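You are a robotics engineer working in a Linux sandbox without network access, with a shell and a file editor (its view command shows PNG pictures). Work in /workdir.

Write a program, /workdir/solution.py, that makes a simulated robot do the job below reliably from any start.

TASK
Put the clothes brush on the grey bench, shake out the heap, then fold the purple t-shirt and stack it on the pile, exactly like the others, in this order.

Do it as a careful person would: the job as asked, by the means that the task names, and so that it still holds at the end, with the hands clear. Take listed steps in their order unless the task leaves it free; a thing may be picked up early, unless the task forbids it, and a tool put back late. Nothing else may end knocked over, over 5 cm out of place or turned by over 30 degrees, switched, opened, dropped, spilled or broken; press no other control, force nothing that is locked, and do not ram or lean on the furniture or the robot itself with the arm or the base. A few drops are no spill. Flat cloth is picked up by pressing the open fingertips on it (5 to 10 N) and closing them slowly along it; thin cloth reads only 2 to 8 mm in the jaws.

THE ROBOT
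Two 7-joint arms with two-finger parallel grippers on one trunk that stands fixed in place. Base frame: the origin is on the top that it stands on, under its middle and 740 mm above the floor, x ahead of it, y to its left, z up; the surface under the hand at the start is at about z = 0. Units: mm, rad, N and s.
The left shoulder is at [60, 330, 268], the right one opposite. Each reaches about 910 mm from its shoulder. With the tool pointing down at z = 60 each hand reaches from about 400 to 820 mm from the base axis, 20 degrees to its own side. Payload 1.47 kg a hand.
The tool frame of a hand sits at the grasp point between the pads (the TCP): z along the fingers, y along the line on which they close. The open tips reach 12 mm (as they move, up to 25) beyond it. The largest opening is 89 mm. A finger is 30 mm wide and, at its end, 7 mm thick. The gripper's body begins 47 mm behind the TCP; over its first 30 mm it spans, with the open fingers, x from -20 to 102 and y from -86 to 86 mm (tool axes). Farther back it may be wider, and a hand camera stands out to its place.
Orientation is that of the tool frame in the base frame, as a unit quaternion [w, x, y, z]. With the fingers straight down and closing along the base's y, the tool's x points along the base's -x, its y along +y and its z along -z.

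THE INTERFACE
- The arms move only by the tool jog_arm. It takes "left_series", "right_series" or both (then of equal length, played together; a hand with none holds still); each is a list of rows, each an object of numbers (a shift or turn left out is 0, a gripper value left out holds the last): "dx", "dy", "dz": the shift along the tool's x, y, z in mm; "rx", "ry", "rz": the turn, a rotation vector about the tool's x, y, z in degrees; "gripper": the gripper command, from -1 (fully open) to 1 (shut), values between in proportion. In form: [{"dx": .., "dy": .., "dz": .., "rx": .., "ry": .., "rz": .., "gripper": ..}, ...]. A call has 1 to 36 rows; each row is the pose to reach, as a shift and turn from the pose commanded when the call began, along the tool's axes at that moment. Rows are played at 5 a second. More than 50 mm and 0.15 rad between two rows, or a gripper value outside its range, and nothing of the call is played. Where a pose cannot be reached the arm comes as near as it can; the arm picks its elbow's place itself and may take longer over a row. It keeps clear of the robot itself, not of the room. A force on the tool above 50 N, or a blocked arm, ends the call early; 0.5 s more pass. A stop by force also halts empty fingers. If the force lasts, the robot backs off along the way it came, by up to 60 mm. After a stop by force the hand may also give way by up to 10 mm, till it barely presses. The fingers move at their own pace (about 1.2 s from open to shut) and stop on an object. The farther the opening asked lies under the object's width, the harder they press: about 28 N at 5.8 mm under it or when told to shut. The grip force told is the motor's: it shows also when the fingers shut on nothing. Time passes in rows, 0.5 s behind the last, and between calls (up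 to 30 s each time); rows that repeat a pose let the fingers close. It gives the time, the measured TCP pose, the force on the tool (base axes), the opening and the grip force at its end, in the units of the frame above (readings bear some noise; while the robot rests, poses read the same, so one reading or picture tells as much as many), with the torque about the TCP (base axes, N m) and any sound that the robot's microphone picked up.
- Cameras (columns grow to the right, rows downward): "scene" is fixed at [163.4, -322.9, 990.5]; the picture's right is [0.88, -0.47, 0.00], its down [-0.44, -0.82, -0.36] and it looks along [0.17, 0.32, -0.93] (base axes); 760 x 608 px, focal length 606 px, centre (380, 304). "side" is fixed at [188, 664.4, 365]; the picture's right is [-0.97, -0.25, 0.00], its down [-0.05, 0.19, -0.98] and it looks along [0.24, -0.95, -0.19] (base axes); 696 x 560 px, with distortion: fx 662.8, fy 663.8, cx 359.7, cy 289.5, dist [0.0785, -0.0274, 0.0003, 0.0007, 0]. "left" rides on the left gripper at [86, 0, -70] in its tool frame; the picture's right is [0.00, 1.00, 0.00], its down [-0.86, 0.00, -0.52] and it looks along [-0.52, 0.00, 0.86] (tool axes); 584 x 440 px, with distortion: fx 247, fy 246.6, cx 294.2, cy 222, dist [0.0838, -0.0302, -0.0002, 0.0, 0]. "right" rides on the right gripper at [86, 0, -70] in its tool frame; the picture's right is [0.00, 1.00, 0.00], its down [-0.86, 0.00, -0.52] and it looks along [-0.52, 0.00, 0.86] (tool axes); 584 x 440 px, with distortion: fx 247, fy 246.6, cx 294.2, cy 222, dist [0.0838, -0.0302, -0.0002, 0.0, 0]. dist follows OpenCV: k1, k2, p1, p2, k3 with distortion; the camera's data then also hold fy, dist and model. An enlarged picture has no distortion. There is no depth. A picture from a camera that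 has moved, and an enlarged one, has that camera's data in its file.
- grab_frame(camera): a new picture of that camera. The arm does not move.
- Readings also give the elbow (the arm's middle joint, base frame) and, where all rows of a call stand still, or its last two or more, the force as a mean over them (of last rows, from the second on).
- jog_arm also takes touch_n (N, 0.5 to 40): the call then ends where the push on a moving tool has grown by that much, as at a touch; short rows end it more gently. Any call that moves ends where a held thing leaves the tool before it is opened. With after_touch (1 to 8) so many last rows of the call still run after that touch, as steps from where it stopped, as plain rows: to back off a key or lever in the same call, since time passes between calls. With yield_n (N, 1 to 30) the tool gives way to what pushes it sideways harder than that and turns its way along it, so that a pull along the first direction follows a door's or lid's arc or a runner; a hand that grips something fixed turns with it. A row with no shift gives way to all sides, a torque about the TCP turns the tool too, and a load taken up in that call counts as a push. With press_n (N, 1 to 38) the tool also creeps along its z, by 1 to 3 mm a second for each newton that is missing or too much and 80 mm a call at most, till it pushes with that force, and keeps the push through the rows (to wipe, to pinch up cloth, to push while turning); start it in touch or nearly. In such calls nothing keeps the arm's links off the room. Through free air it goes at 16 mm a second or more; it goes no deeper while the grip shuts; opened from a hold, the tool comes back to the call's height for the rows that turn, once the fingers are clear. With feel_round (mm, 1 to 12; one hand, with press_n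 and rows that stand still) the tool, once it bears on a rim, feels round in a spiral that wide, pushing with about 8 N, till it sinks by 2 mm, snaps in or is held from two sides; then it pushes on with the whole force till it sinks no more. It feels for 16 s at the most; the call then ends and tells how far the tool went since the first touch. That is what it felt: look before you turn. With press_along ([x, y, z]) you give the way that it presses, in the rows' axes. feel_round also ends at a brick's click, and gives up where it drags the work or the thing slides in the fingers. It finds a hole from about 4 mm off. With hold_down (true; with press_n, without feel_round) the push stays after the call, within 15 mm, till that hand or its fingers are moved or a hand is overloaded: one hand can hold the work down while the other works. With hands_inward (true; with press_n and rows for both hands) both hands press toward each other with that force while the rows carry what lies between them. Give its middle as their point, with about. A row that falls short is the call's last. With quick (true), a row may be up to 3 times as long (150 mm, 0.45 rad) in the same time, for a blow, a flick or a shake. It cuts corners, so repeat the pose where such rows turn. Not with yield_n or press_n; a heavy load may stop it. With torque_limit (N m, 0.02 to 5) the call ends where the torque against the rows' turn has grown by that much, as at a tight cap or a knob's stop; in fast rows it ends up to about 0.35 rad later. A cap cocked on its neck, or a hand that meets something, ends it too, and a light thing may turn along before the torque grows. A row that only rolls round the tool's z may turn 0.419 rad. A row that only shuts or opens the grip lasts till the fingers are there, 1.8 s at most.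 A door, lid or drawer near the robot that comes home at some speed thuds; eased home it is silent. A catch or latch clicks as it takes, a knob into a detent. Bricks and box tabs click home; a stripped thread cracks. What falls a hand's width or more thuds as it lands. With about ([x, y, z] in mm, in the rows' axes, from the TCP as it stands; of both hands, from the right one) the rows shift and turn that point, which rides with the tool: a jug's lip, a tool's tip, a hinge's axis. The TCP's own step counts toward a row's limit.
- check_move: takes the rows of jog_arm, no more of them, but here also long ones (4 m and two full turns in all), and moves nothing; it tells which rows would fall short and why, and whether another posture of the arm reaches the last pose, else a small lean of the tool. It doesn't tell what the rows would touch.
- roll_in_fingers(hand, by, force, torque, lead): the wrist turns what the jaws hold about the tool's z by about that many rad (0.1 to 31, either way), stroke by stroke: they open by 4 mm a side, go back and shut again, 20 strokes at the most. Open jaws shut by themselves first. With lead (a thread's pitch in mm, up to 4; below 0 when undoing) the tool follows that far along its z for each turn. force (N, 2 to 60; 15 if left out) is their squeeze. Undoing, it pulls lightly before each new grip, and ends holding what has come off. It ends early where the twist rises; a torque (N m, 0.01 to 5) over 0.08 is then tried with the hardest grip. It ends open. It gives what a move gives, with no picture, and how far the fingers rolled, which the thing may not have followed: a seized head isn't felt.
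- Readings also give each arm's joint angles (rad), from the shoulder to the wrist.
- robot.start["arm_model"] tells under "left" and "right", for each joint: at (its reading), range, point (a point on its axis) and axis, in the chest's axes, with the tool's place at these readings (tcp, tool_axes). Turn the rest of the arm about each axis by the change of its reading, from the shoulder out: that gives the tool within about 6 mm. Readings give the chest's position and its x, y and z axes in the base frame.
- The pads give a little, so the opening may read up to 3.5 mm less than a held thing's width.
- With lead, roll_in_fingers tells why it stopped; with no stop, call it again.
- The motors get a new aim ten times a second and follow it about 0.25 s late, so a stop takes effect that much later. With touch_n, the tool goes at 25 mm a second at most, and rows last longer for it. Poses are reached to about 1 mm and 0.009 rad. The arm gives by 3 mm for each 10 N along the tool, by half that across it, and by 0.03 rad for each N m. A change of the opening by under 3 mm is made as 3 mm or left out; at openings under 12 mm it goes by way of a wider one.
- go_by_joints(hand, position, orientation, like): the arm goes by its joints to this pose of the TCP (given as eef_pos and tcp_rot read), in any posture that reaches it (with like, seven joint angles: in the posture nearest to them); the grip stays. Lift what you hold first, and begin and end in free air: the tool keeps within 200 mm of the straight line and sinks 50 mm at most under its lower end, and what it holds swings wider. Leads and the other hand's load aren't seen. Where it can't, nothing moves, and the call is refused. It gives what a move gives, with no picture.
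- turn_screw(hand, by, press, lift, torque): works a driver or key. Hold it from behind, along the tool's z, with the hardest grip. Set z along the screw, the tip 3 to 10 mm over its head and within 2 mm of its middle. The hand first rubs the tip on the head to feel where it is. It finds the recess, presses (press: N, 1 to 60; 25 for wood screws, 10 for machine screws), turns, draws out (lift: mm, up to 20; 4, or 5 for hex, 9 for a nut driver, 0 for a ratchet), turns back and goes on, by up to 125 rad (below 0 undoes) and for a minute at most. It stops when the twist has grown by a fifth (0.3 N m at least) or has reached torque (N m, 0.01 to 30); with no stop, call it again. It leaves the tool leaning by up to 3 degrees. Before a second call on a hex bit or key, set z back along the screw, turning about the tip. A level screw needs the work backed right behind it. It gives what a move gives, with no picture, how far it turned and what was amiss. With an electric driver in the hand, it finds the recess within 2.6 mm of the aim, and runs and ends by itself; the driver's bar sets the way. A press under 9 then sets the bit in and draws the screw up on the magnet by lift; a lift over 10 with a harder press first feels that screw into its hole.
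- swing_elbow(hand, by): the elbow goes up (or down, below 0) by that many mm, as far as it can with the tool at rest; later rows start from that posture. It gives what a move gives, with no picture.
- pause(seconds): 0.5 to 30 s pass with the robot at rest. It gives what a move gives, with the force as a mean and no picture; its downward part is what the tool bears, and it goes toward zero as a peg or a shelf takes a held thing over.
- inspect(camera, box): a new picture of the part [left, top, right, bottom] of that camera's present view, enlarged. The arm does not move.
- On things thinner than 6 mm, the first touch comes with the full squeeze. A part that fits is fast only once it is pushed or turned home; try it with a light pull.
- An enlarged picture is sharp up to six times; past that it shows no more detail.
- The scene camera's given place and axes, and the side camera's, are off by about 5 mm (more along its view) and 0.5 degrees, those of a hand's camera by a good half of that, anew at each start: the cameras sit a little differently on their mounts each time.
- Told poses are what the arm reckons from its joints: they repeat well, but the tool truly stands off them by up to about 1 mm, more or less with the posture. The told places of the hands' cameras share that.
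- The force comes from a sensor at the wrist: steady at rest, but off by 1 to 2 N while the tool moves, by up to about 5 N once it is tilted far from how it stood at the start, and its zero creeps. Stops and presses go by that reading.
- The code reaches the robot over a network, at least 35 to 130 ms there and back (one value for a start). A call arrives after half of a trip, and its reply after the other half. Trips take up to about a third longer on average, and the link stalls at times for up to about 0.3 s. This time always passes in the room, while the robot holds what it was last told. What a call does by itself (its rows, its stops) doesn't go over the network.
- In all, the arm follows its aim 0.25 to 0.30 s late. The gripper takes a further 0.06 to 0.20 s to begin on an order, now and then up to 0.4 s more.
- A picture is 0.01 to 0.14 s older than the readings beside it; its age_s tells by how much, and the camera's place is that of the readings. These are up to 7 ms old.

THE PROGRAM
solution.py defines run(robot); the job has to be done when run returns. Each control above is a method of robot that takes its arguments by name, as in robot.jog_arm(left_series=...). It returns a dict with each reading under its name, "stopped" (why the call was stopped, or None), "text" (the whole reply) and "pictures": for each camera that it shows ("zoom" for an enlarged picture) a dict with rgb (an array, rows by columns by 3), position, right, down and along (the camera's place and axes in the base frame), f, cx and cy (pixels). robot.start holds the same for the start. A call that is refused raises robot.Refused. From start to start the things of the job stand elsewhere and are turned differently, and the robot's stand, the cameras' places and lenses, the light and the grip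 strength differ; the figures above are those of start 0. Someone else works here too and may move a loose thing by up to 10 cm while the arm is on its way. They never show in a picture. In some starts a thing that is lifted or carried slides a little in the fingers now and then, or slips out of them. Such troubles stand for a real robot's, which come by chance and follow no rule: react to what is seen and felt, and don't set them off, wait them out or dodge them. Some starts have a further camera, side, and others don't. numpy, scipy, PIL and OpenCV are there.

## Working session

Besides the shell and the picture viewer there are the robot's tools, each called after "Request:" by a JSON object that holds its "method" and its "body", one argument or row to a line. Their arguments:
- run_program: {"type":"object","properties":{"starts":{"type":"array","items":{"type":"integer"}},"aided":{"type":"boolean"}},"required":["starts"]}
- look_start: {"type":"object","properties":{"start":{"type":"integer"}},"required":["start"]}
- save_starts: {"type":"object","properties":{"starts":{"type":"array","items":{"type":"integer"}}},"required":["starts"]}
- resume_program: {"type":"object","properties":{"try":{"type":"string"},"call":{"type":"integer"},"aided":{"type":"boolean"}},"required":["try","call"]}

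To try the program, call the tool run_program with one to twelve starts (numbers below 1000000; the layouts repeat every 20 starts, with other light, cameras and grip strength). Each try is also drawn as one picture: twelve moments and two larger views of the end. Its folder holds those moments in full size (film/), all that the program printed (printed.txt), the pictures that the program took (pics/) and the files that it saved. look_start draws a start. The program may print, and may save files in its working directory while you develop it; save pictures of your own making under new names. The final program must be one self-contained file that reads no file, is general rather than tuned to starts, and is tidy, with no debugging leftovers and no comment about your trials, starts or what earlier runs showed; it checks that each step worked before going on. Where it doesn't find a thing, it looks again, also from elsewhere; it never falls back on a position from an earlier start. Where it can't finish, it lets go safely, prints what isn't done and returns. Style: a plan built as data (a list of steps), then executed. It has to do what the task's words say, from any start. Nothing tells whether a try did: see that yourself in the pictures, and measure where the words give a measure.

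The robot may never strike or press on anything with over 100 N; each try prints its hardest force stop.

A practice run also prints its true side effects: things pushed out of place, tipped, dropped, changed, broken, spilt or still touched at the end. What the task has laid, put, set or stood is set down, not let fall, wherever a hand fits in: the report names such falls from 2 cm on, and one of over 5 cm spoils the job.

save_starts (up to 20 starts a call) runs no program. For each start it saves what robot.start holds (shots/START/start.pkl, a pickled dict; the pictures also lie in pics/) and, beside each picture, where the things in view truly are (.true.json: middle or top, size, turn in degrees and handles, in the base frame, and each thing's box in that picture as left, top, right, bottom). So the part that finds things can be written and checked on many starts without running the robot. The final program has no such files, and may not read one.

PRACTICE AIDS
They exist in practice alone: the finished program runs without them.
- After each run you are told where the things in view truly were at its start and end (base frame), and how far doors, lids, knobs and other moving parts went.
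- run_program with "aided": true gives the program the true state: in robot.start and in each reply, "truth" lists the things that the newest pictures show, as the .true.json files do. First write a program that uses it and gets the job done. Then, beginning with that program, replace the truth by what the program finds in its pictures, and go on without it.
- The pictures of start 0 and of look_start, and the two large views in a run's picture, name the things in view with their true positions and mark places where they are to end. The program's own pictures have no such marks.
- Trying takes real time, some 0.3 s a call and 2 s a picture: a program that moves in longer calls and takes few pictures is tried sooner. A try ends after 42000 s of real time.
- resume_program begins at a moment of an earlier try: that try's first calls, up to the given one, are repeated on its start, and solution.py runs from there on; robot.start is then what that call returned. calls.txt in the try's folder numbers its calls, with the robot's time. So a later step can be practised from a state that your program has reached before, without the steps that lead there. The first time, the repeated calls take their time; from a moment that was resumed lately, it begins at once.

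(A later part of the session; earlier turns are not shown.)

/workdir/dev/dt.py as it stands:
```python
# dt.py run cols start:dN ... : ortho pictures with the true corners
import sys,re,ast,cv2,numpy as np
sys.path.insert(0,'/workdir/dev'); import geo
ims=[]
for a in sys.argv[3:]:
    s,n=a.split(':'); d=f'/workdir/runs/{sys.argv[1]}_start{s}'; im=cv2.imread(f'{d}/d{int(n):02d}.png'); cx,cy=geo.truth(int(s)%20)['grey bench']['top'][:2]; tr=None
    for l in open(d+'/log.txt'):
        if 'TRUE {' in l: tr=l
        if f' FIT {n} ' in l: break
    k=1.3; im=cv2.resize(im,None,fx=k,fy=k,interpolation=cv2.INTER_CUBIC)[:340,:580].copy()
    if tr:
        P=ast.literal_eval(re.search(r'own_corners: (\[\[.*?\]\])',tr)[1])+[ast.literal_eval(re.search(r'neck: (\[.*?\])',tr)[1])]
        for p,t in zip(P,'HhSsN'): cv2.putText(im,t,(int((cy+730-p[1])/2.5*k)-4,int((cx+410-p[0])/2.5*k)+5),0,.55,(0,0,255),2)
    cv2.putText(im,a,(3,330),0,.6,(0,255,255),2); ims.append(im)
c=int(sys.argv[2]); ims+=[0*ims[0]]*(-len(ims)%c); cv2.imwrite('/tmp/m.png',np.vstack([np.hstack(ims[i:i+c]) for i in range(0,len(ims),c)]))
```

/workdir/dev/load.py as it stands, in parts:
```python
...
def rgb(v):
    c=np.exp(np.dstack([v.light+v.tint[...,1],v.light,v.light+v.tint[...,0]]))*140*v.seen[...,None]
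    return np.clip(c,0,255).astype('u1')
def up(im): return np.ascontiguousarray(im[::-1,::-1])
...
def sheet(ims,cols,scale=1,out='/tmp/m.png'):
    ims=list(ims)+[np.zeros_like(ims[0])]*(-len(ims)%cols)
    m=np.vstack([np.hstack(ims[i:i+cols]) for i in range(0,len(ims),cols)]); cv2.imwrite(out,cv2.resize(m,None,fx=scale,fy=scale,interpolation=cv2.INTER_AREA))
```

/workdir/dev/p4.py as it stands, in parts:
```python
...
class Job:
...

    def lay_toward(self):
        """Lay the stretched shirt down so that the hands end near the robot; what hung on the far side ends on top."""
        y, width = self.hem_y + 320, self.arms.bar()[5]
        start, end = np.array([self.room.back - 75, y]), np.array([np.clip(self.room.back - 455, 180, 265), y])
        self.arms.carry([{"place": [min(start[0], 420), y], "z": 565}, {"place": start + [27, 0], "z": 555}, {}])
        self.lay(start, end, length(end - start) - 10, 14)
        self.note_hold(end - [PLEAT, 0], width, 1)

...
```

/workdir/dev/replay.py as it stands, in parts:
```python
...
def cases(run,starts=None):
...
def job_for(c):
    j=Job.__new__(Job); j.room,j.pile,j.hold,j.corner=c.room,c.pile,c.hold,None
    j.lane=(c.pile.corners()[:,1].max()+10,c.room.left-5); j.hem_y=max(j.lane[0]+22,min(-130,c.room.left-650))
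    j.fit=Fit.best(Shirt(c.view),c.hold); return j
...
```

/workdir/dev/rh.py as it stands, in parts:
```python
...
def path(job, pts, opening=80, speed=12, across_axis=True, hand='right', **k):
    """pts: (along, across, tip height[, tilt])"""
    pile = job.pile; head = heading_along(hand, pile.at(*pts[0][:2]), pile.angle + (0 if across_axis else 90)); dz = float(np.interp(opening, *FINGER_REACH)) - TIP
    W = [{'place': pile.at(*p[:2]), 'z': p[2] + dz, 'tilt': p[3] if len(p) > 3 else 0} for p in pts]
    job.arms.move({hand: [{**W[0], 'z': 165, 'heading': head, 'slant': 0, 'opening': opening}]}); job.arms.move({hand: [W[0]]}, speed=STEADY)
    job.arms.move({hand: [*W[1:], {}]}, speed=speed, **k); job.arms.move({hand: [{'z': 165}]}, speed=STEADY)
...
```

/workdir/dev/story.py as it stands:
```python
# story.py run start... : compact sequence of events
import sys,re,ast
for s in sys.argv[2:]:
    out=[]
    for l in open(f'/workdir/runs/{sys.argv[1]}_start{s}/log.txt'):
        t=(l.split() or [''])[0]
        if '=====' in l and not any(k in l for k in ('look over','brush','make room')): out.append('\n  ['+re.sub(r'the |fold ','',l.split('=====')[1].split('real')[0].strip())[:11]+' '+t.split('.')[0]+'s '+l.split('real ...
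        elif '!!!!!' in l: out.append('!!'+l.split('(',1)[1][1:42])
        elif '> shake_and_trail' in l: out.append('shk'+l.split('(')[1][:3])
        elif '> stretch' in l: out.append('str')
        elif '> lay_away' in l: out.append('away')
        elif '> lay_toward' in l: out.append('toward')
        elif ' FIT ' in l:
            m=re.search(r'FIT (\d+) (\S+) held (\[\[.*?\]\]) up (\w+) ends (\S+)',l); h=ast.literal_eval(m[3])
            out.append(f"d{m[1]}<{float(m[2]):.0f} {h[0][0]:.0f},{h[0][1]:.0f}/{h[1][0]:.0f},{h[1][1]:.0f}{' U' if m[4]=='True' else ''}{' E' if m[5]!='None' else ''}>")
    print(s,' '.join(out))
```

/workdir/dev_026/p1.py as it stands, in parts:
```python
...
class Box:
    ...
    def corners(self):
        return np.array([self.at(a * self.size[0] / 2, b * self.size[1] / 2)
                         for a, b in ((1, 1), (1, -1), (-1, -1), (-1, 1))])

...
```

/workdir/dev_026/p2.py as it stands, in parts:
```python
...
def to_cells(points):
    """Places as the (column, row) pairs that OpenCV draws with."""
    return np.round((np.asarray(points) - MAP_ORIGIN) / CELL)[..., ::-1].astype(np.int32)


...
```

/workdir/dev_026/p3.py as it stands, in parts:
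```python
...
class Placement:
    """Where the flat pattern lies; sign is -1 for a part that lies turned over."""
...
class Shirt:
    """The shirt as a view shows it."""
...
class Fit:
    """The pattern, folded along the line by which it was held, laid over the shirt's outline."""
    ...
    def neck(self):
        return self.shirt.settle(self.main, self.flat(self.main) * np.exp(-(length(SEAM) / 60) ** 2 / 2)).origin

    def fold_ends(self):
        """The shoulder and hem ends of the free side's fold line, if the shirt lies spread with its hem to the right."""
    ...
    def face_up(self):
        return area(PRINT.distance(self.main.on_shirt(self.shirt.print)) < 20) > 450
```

View /tmp/m.png

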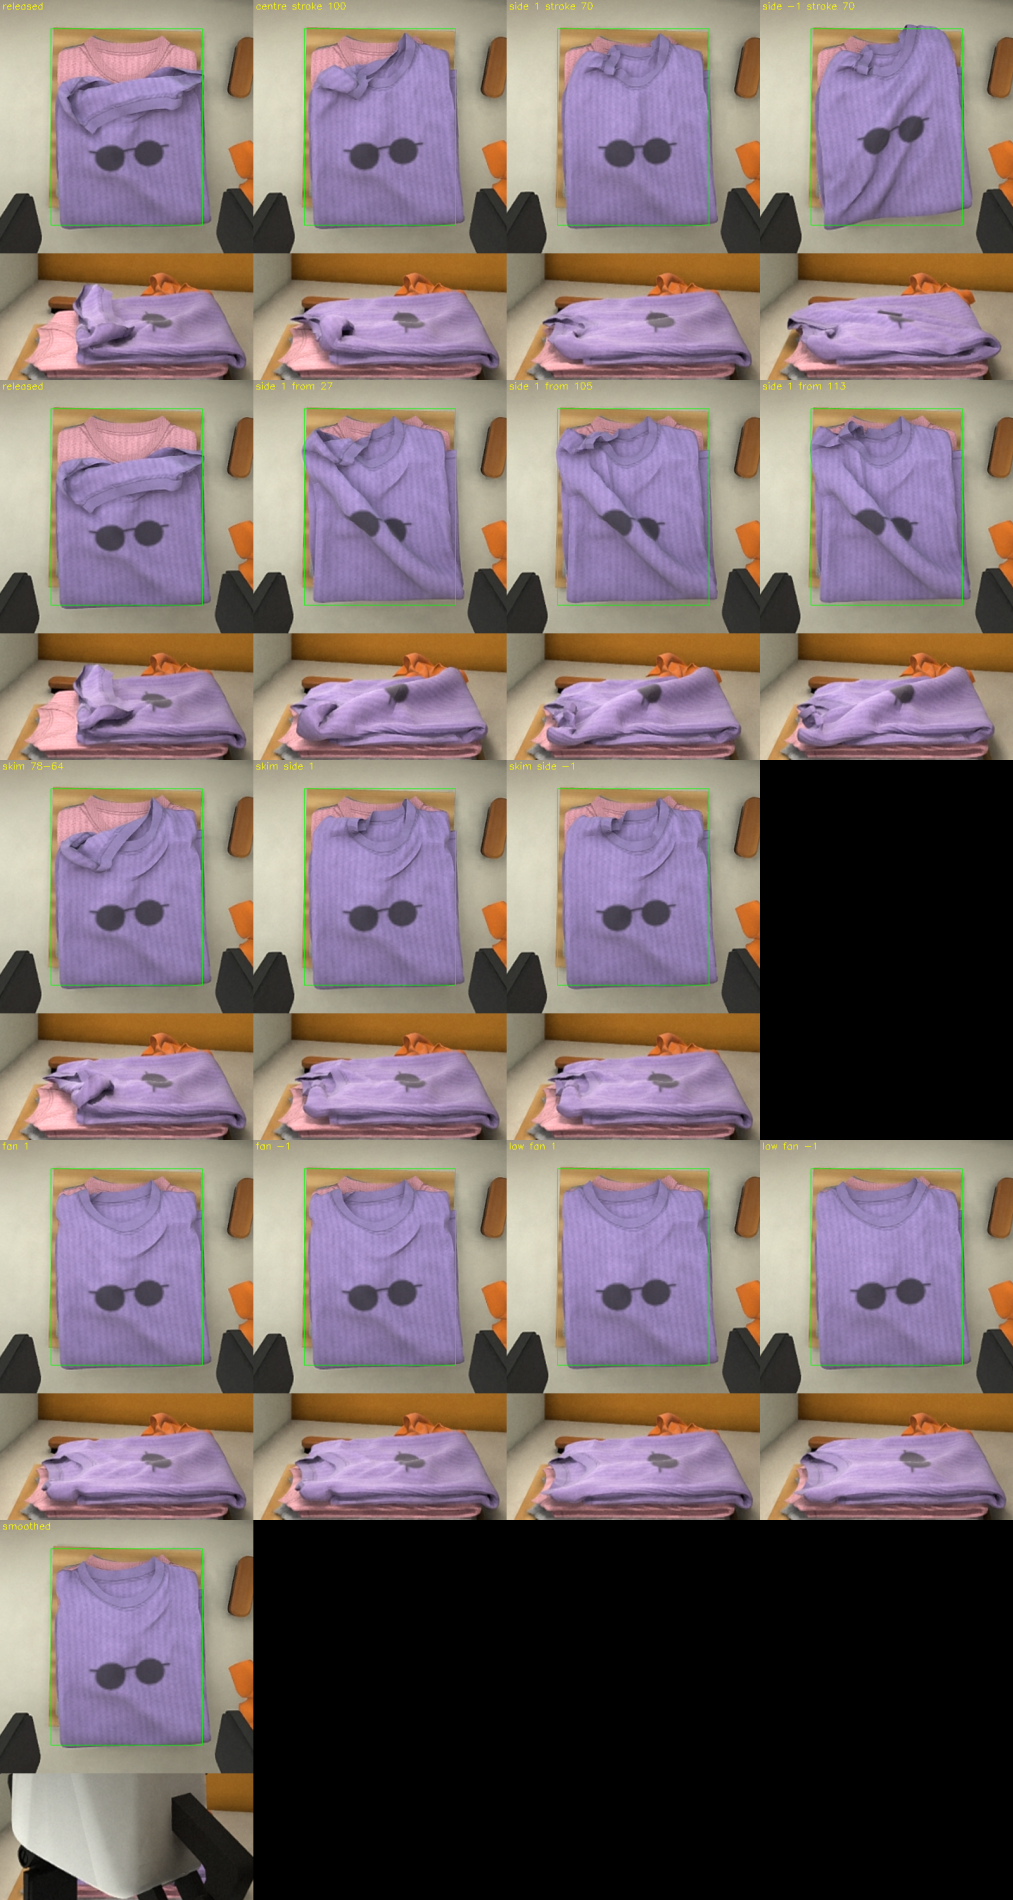

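```bash
cd /workdir; python3 dev/dt.py 026 4 87:13 87:16 87:19 87:22 87:25 87:31 87:34 87:37 89:28 89:31 89:34 89:35 95:28 95:31 95:32 87:38 && python3 - <<'E'
import cv2,numpy as np
im=cv2.imread('/tmp/m.png'); h,w=340,im.shape[1]//4
im=np.vstack([np.hstack([im[r*h:r*h+h,c*w:c*w+w][np.r_[0:290,315:340]][:,:450] for c in range(4)]) for r in range(4)]); cv2.imwrite('/tmp/m.png',im); print(im.shape)
E
```

```text
(1260, 1800, 3)
```

View /tmp/m.png

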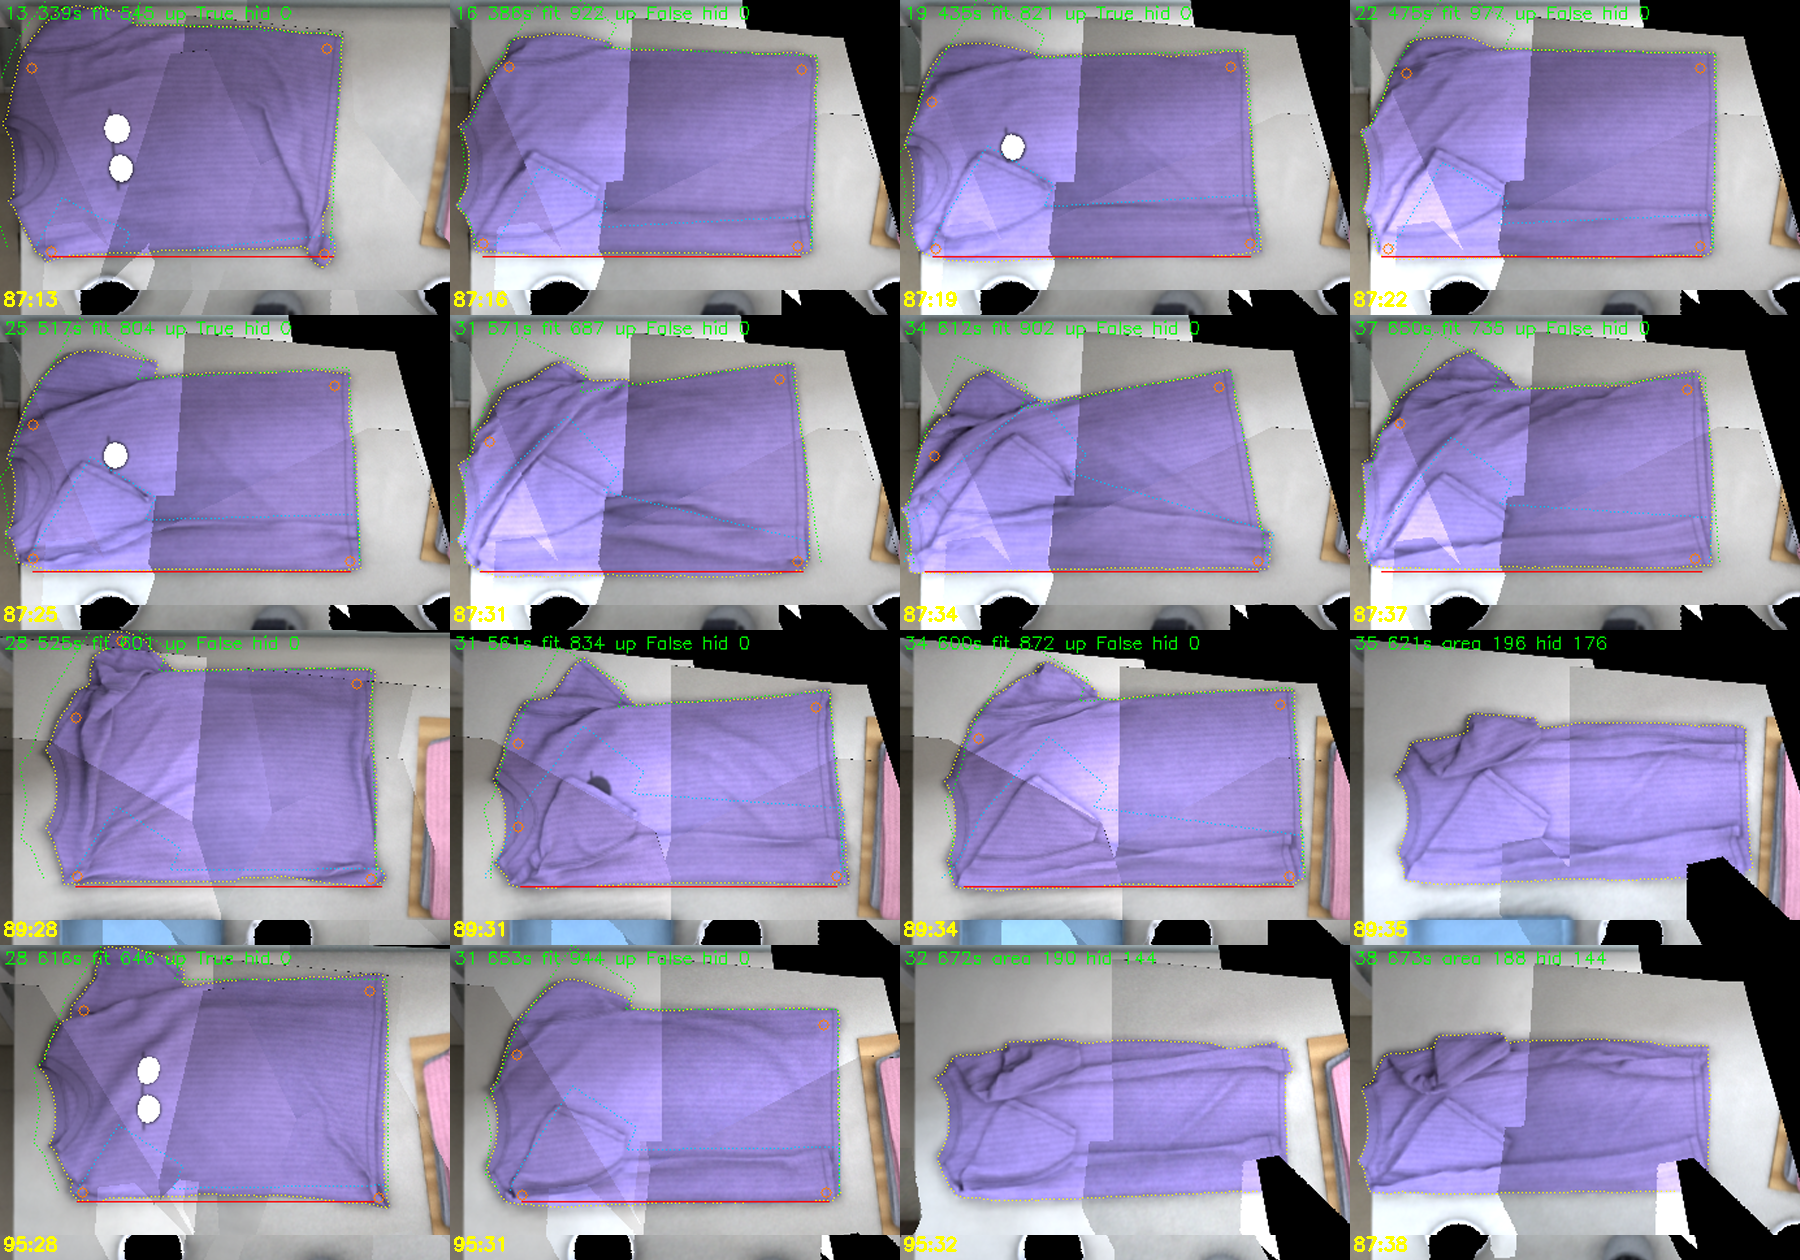

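```bash
cd /workdir; python3 dev/strips.py 026 81 82 83 85 87 89 92 93 95 96 97
```

```text
(no output)
```

View /tmp/m.png

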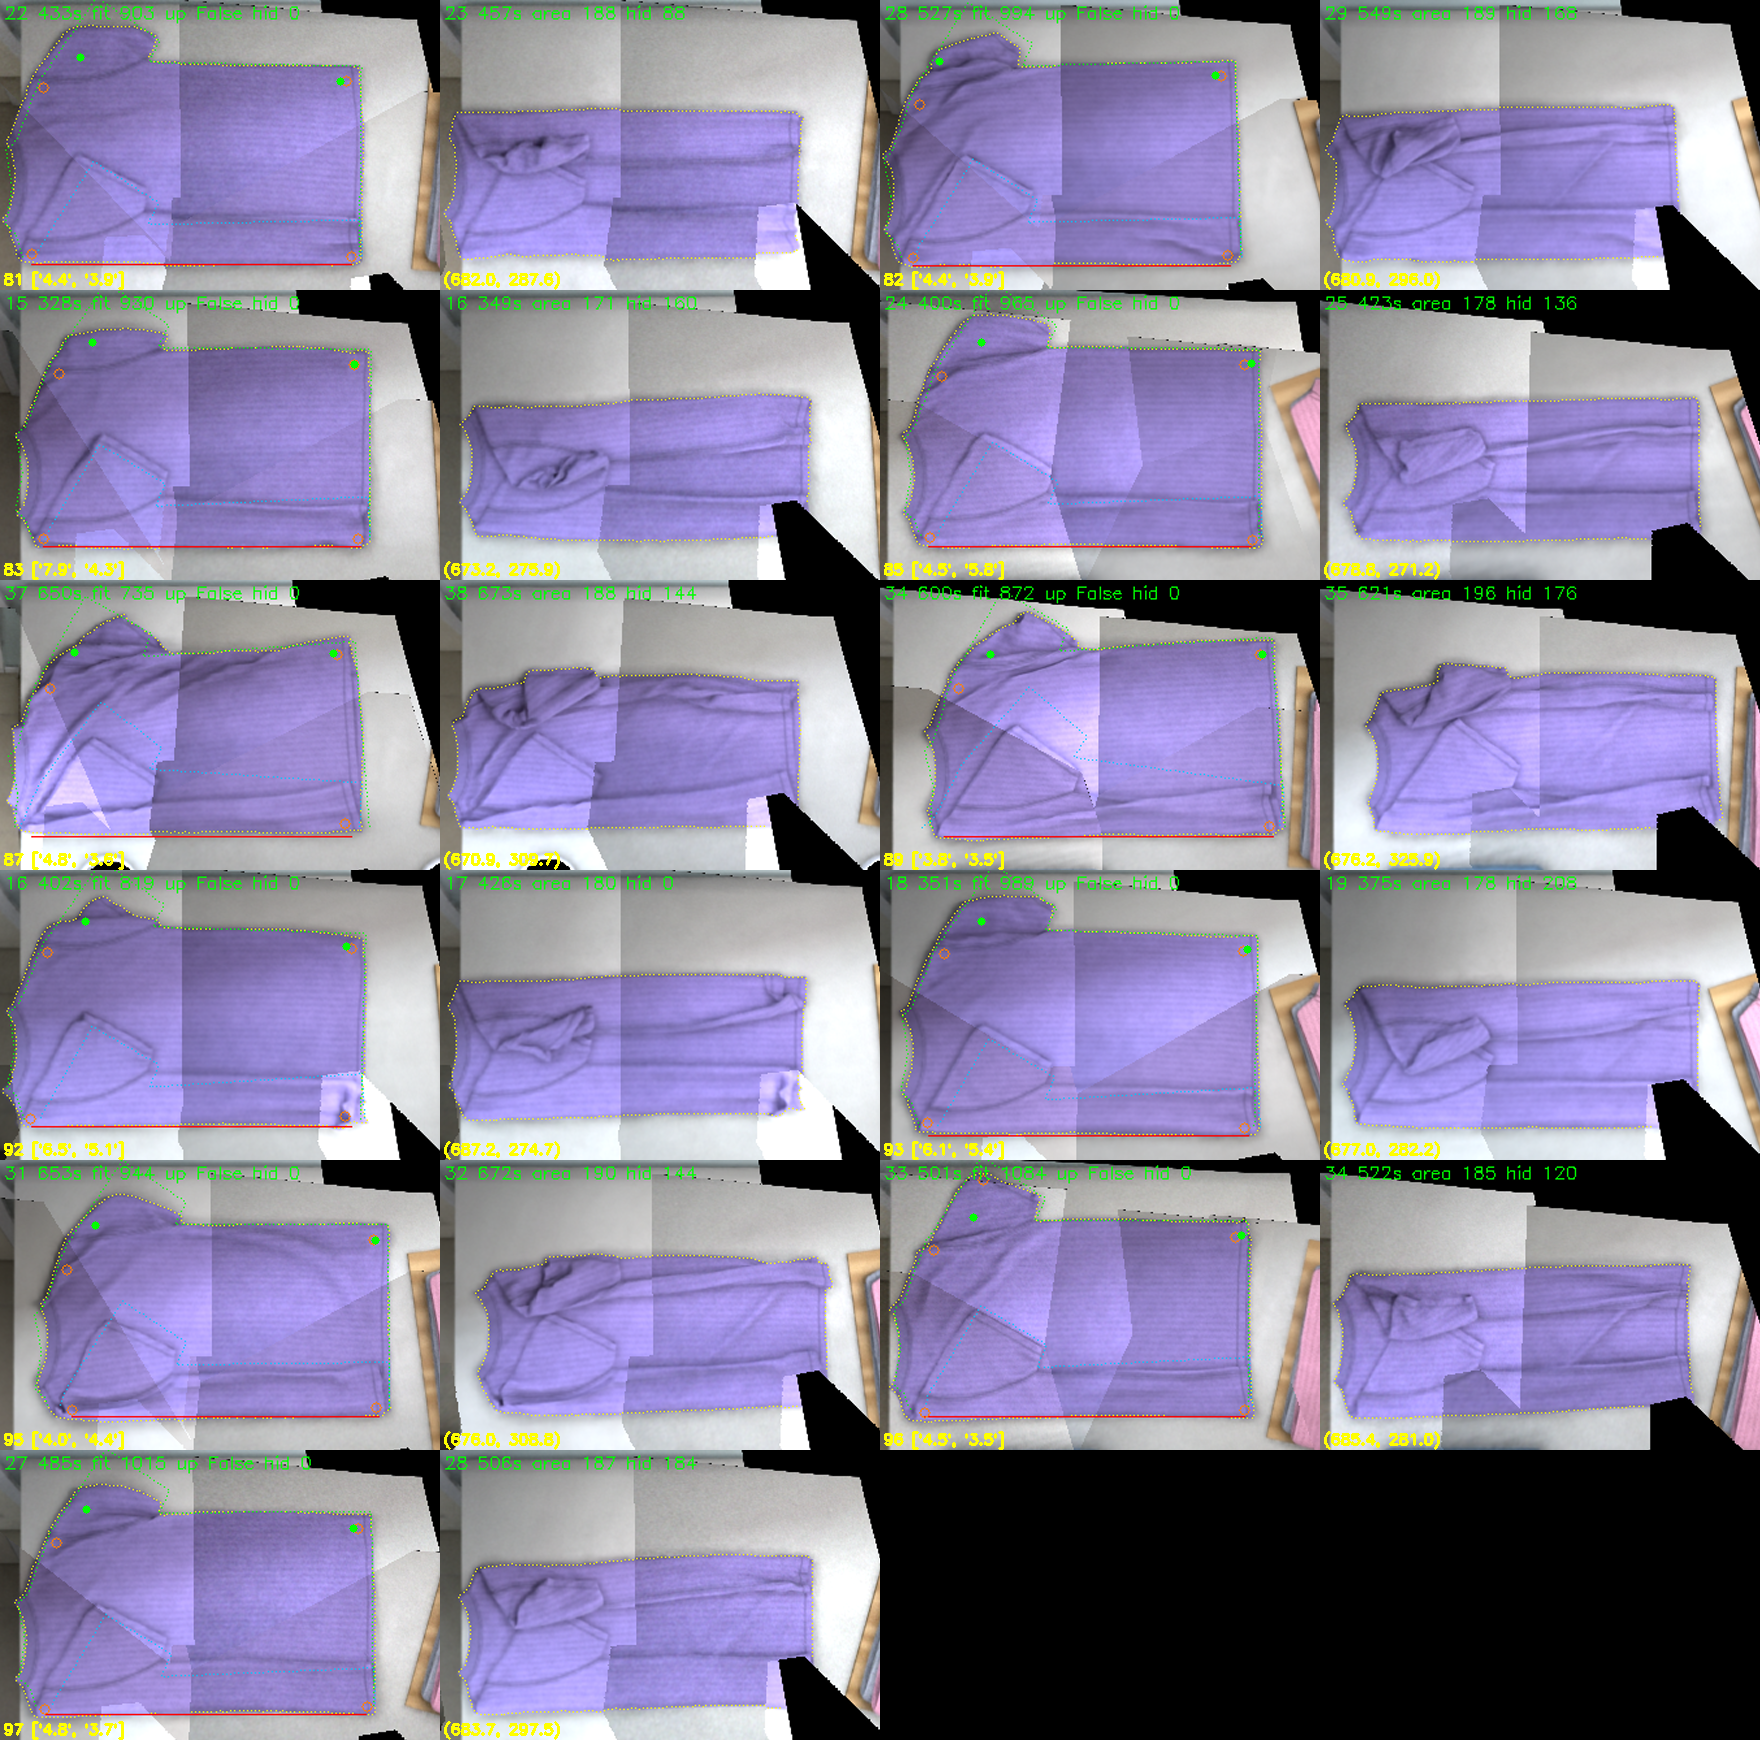

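```bash
cd /workdir/dev; cat load.py | head -20; cat > /tmp/c1.py <<'E'
import sys; sys.path.insert(0,'/workdir/dev')
from replay import *
import time
out=[]
for c in cases('026'):
    t=time.time(); j=job_for(c); f=j.fit
    f.shirt.view=None
    out.append(dict(s=c.s,n=c.n,t=c.t,step=c.step,lay=c.lay,main=f.main.__dict__,score=f.score))
pickle.dump(out,open('/tmp/fits026.pkl','wb')); print(len(out))
E
time python3 /tmp/c1.py
```

```text
import sys,glob,time,os,pickle; sys.path.insert(0,'/workdir/dev')
for _f in ('p1','p2','p3','p4'):
    if os.path.exists(f'/workdir/dev/{_f}.py'): exec(compile(open(f'/workdir/dev/{_f}.py').read(),f'/workdir/dev/{_f}.py','exec'))
import geo
def rgb(v):
    c=np.exp(np.dstack([v.light+v.tint[...,1],v.light,v.light+v.tint[...,0]]))*140*v.seen[...,None]
    return np.clip(c,0,255).astype('u1')
def up(im): return np.ascontiguousarray(im[::-1,::-1])
def line(im,pts,col,close=True): cv2.polylines(im,[to_cells(pts)],close,col,1)
def sheet(ims,cols,scale=1,out='/tmp/m.png'):
    ims=list(ims)+[np.zeros_like(ims[0])]*(-len(ims)%cols)
    m=np.vstack([np.hstack(ims[i:i+cols]) for i in range(0,len(ims),cols)]); cv2.imwrite(out,cv2.resize(m,None,fx=scale,fy=scale,interpolation=cv2.INTER_AREA))
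77
real	1m38.630s
user	1m27.226s
sys	0m4.053s
```

```bash
cd /workdir/dev; cat >> replay.py <<'E'
def quick_job(c,F={}):
    if not F: F.update({(o['s'],o['n']):o for o in pickle.load(open('/tmp/fits026.pkl','rb'))})
    j=Job.__new__(Job); j.room,j.pile,j.hold,j.corner=c.room,c.pile,c.hold,None
    j.lane=(c.pile.corners()[:,1].max()+10,c.room.left-5); j.hem_y=max(j.lane[0]+45,min(-130,c.room.left-650))
    j.fit=Fit(Shirt(c.view),c.hold,Placement(**F[c.s,c.n]['main'])); return j
E
cat > /tmp/c2.py <<'E'
import sys; sys.path.insert(0,'/workdir/dev')
from replay import *
ims=[]
for c in cases('026'):
    if c.lay!='lay_toward': continue
    j=quick_job(c); f=j.fit; ends=f.fold_ends()
    if ends is None: continue
    n=f.neck(); im=np.clip(rgb(c.view)*1.3,0,255).astype('u1')
    a,b=to_cells([c.hold.ends[0,0]-25,n[1]-310]),to_cells([c.hold.ends[0,0]+525,n[1]+50]); im=cv2.resize(im[a[1]:a[1]+220,a[0]:a[0]+144],None,fx=1.6,fy=1.6,interpolation=cv2.INTER_CUBIC)
    for p,col in ((ends[0],(0,255,0)),(n,(0,0,255))): cv2.circle(im,((to_cells(p)-a)*1.6).astype(int).tolist(),4,col,-1)
    im=up(im); cv2.putText(im,f"{c.s}-{c.n} {'U' if f.face_up() else 'D'} {n[0]-c.hold.ends[0,0]:.0f} {ends[0,0]-148-c.hold.ends[0,0]:.0f}",(2,14),0,.5,(0,255,255)); ims.append(im)
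print(len(ims)); sheet(ims,8)
E
time python3 /tmp/c2.py
```

```text
34
real	0m8.796s
user	0m7.896s
sys	0m0.795s
```

View /tmp/m.png

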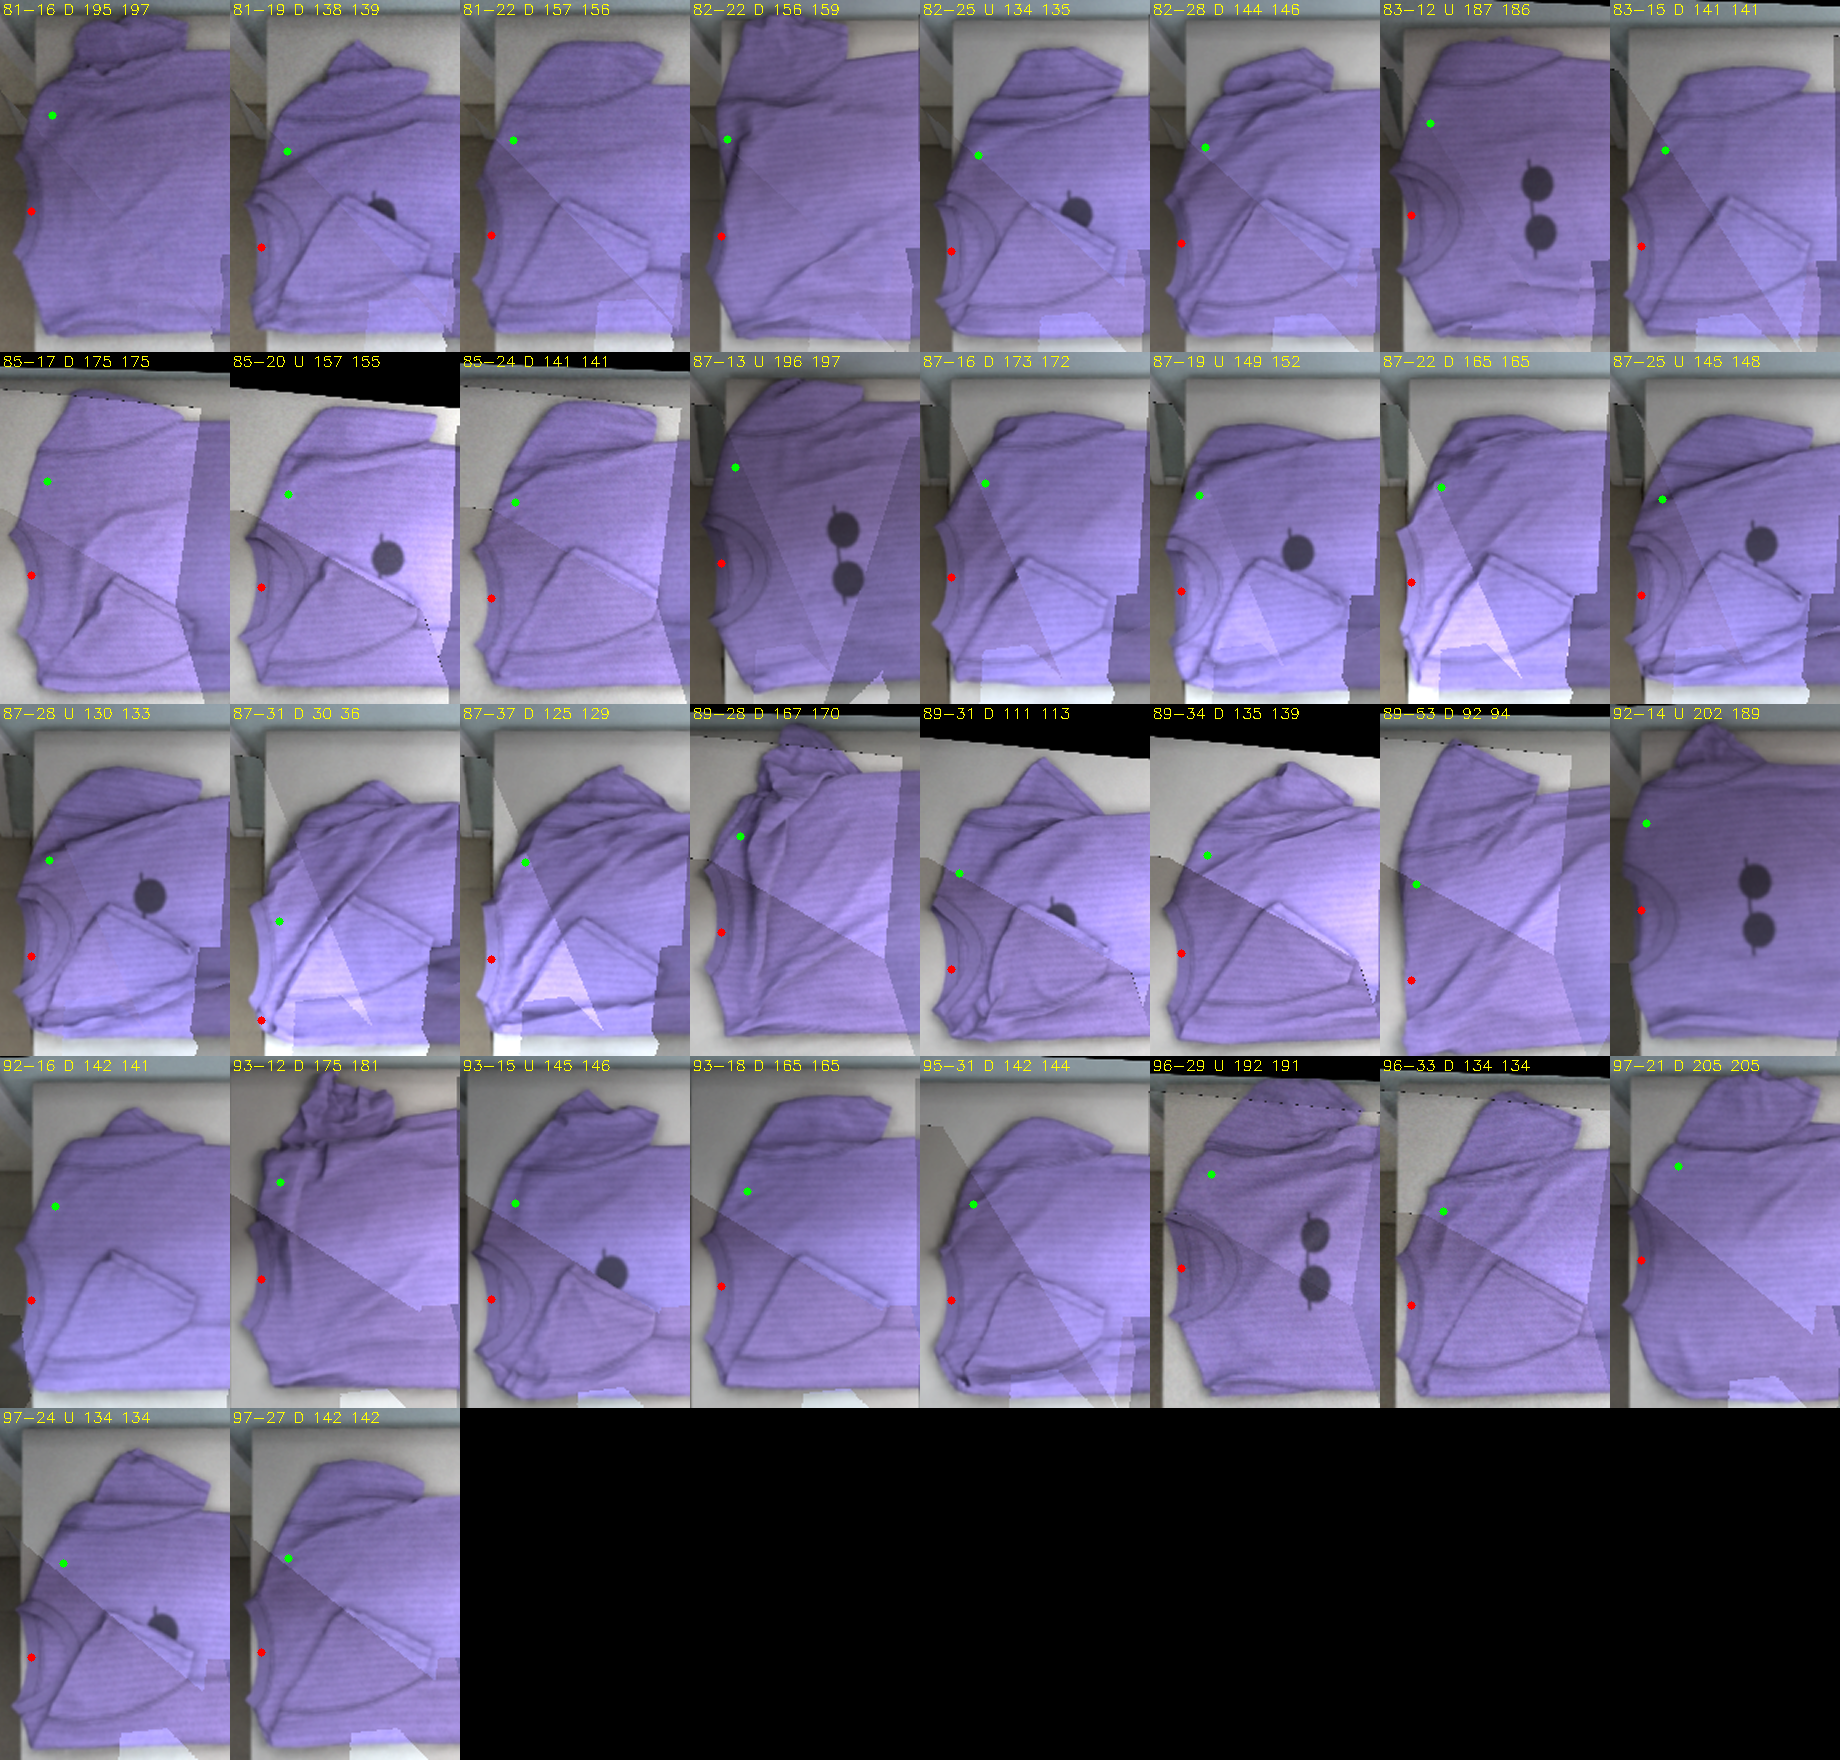

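```bash
cd /workdir; python3 dev/dt.py 026 4 82:10 84:9 84:41 87:47 89:9 89:19 89:44 92:9 95:12 96:17 84:14 84:18 && python3 - <<'E'
import cv2,numpy as np
im=cv2.imread('/tmp/m.png'); h,w=340,im.shape[1]//4
im=np.vstack([np.hstack([im[r*h:r*h+h,c*w:c*w+w][np.r_[0:290,315:340]][:,:470] for c in range(4)]) for r in range(3)]); cv2.imwrite('/tmp/m.png',im); print(im.shape)
E
for a in 82:10 84:9 84:41 87:47 89:9 89:19 89:44 92:9 95:12 96:17; do grep " FIT ${a#*:} " runs/026_start${a%:*}/log.txt | sed "s/^/$a/" | cut -c1-220; done; python3 dev/story.py 026 81 83 85 93 97 | grep -v "^  \[\(check\|take\|hem\|stack\|smooth\|put\|clear\|second\)" | cut -c1-240
```

```text
(945, 1880, 3)
82:10 234.0 FIT 10 914.6 held [[646.8, 187.7], [64.3, -248.0]] up False ends None ((hem, 1), (shoulder, 1), (shoulder, -1), (sleeve, 1))
84:9 232.6 FIT 9 501.2 held [[630.5, 190.0], [60.9, -119.6]] up False ends None ((hem, 1), (hem, -1), (shoulder, 1), (shoulder, -1), (sleeve, 1))
84:41 725.3 FIT 41 892.1 held [[671.8, 187.4], [158.7, -358.4]] up True ends None ((hem, 1), (shoulder, 1), (shoulder, -1), (sleeve, 1), (sleeve, -1))
87:47 800.7 FIT 47 64.5 held [[673.7, -103.0], [23.0, 130.9]] up True ends None ((hem, -1), (shoulder, 1), (sleeve, 1))
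89:9 230.8 FIT 9 -395.9 held [[683.1, 152.4], [28.3, -39.1]] up False ends None ((hem, 1))
89:19 392.0 FIT 19 491.3 held [[652.3, 160.0], [80.2, -311.7]] up False ends None ((hem, 1), (shoulder, 1), (shoulder, -1), (sleeve, -1))
89:44 741.6 FIT 44 487.5 held [[-33.5, 28.3], [656.2, 125.2]] up False ends None ((shoulder, 1), (shoulder, -1))
92:9 234.8 FIT 9 654.6 held [[184.3, 333.2], [670.9, -263.5]] up False ends None ((hem, -1), (shoulder, 1), (shoulder, -1), (sleeve, 1), (sleeve, -1))
95:12 388.5 FIT 12 525.5 held [[587.8, 136.8], [128.1, -354.9]] up True ends None ((shoulder, 1), (shoulder, -1), (sleeve, 1), (sleeve, -1))
81 
  [shake out h 78s 3m] shk740 shk840 shk840 str away 
  [spread shir 241s 55m] d11<14 90,-259/690,212> str toward str toward d16<804 58,-186/628,-206 E> 
  [first side 350s 93m] str toward d19<883 42,-142/664,-115 E> str toward d22<903 33,-148/650,-142 E> 
  [shake out h 599s 161m] shk740 shk840 str away 
  [spread shir 730s 209m] d37<474 545,204/76,-308> !!no corners of the shirt can be made out t 
  [shake out h 745s 209m] shk840
83 !!the fingers did not close on the thing')  
  [shake out h 94s 3m] shk740 shk840 str away 
  [spread shir 215s 45m] d9<771 161,-340/660,204> str toward d12<774 87,-196/663,-171 U E> 
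  [first side 285s 61m] str toward d15<930 36,-142/647,-139 E> 
 
 
  [shake out h 707s 136m] shk740 shk840 str away 
  [spread shir 852s 184m] d40<643 644,-154/13,159> !!no corners of the shirt can be made out t 
  [shake out h 878s 184m] shk840 str away 
  [spread shir 939s 211m] d45<19 69,-279/601,232> !!no corners of the shirt can be made out t 
  [shake out h 969s 212m]
85 
  [shake out h 78s 2m] shk740 shk840 str away 
  [spread shir 207s 46m] d9<949 150,355/649,-200 U> str toward d13<423 71,-190/641,-177 U> str toward d17<486 99,-187/636,-167 E> 
  [first side 317s 72m] str toward d20<812 38,-146/619,-124 U E> str toward d24<965 29,-140/649,-141 E> 
  [shake out h 596s 153m] shk740 shk840 str away 
  [spread shir 746s 207m] d42<542 611,-179/50,196 U> !!no corners of the shirt can be made out t 
  [shake out h 770s 207m] shk840
93 
  [shake out h 78s 2m] shk740 shk840 str away 
  [spread shir 204s 42m] d9<510 209,326/647,-219> str toward d12<680 68,-178/635,-216 E> 
  [first side 269s 54m] str toward d15<1002 44,-136/652,-144 U E> str toward d18<989 38,-157/653,-145 E> 
 

97 
  [shake out h 88s 2m] shk740 shk840 str away 
  [spread shir 218s 45m] d9<1040 175,-306/219,374 U> str away d13<983 129,333/578,-253> str toward d16<286 234,272/243,-256> str away d18<476 58,185/608,-237> str toward d21<913 69,-184/636,-176 E> 
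  [first side 404s 94m] str toward d24<1000 37,-122/653,-110 U E> str toward d27<1015 34,-143/650,-149 E> 
```

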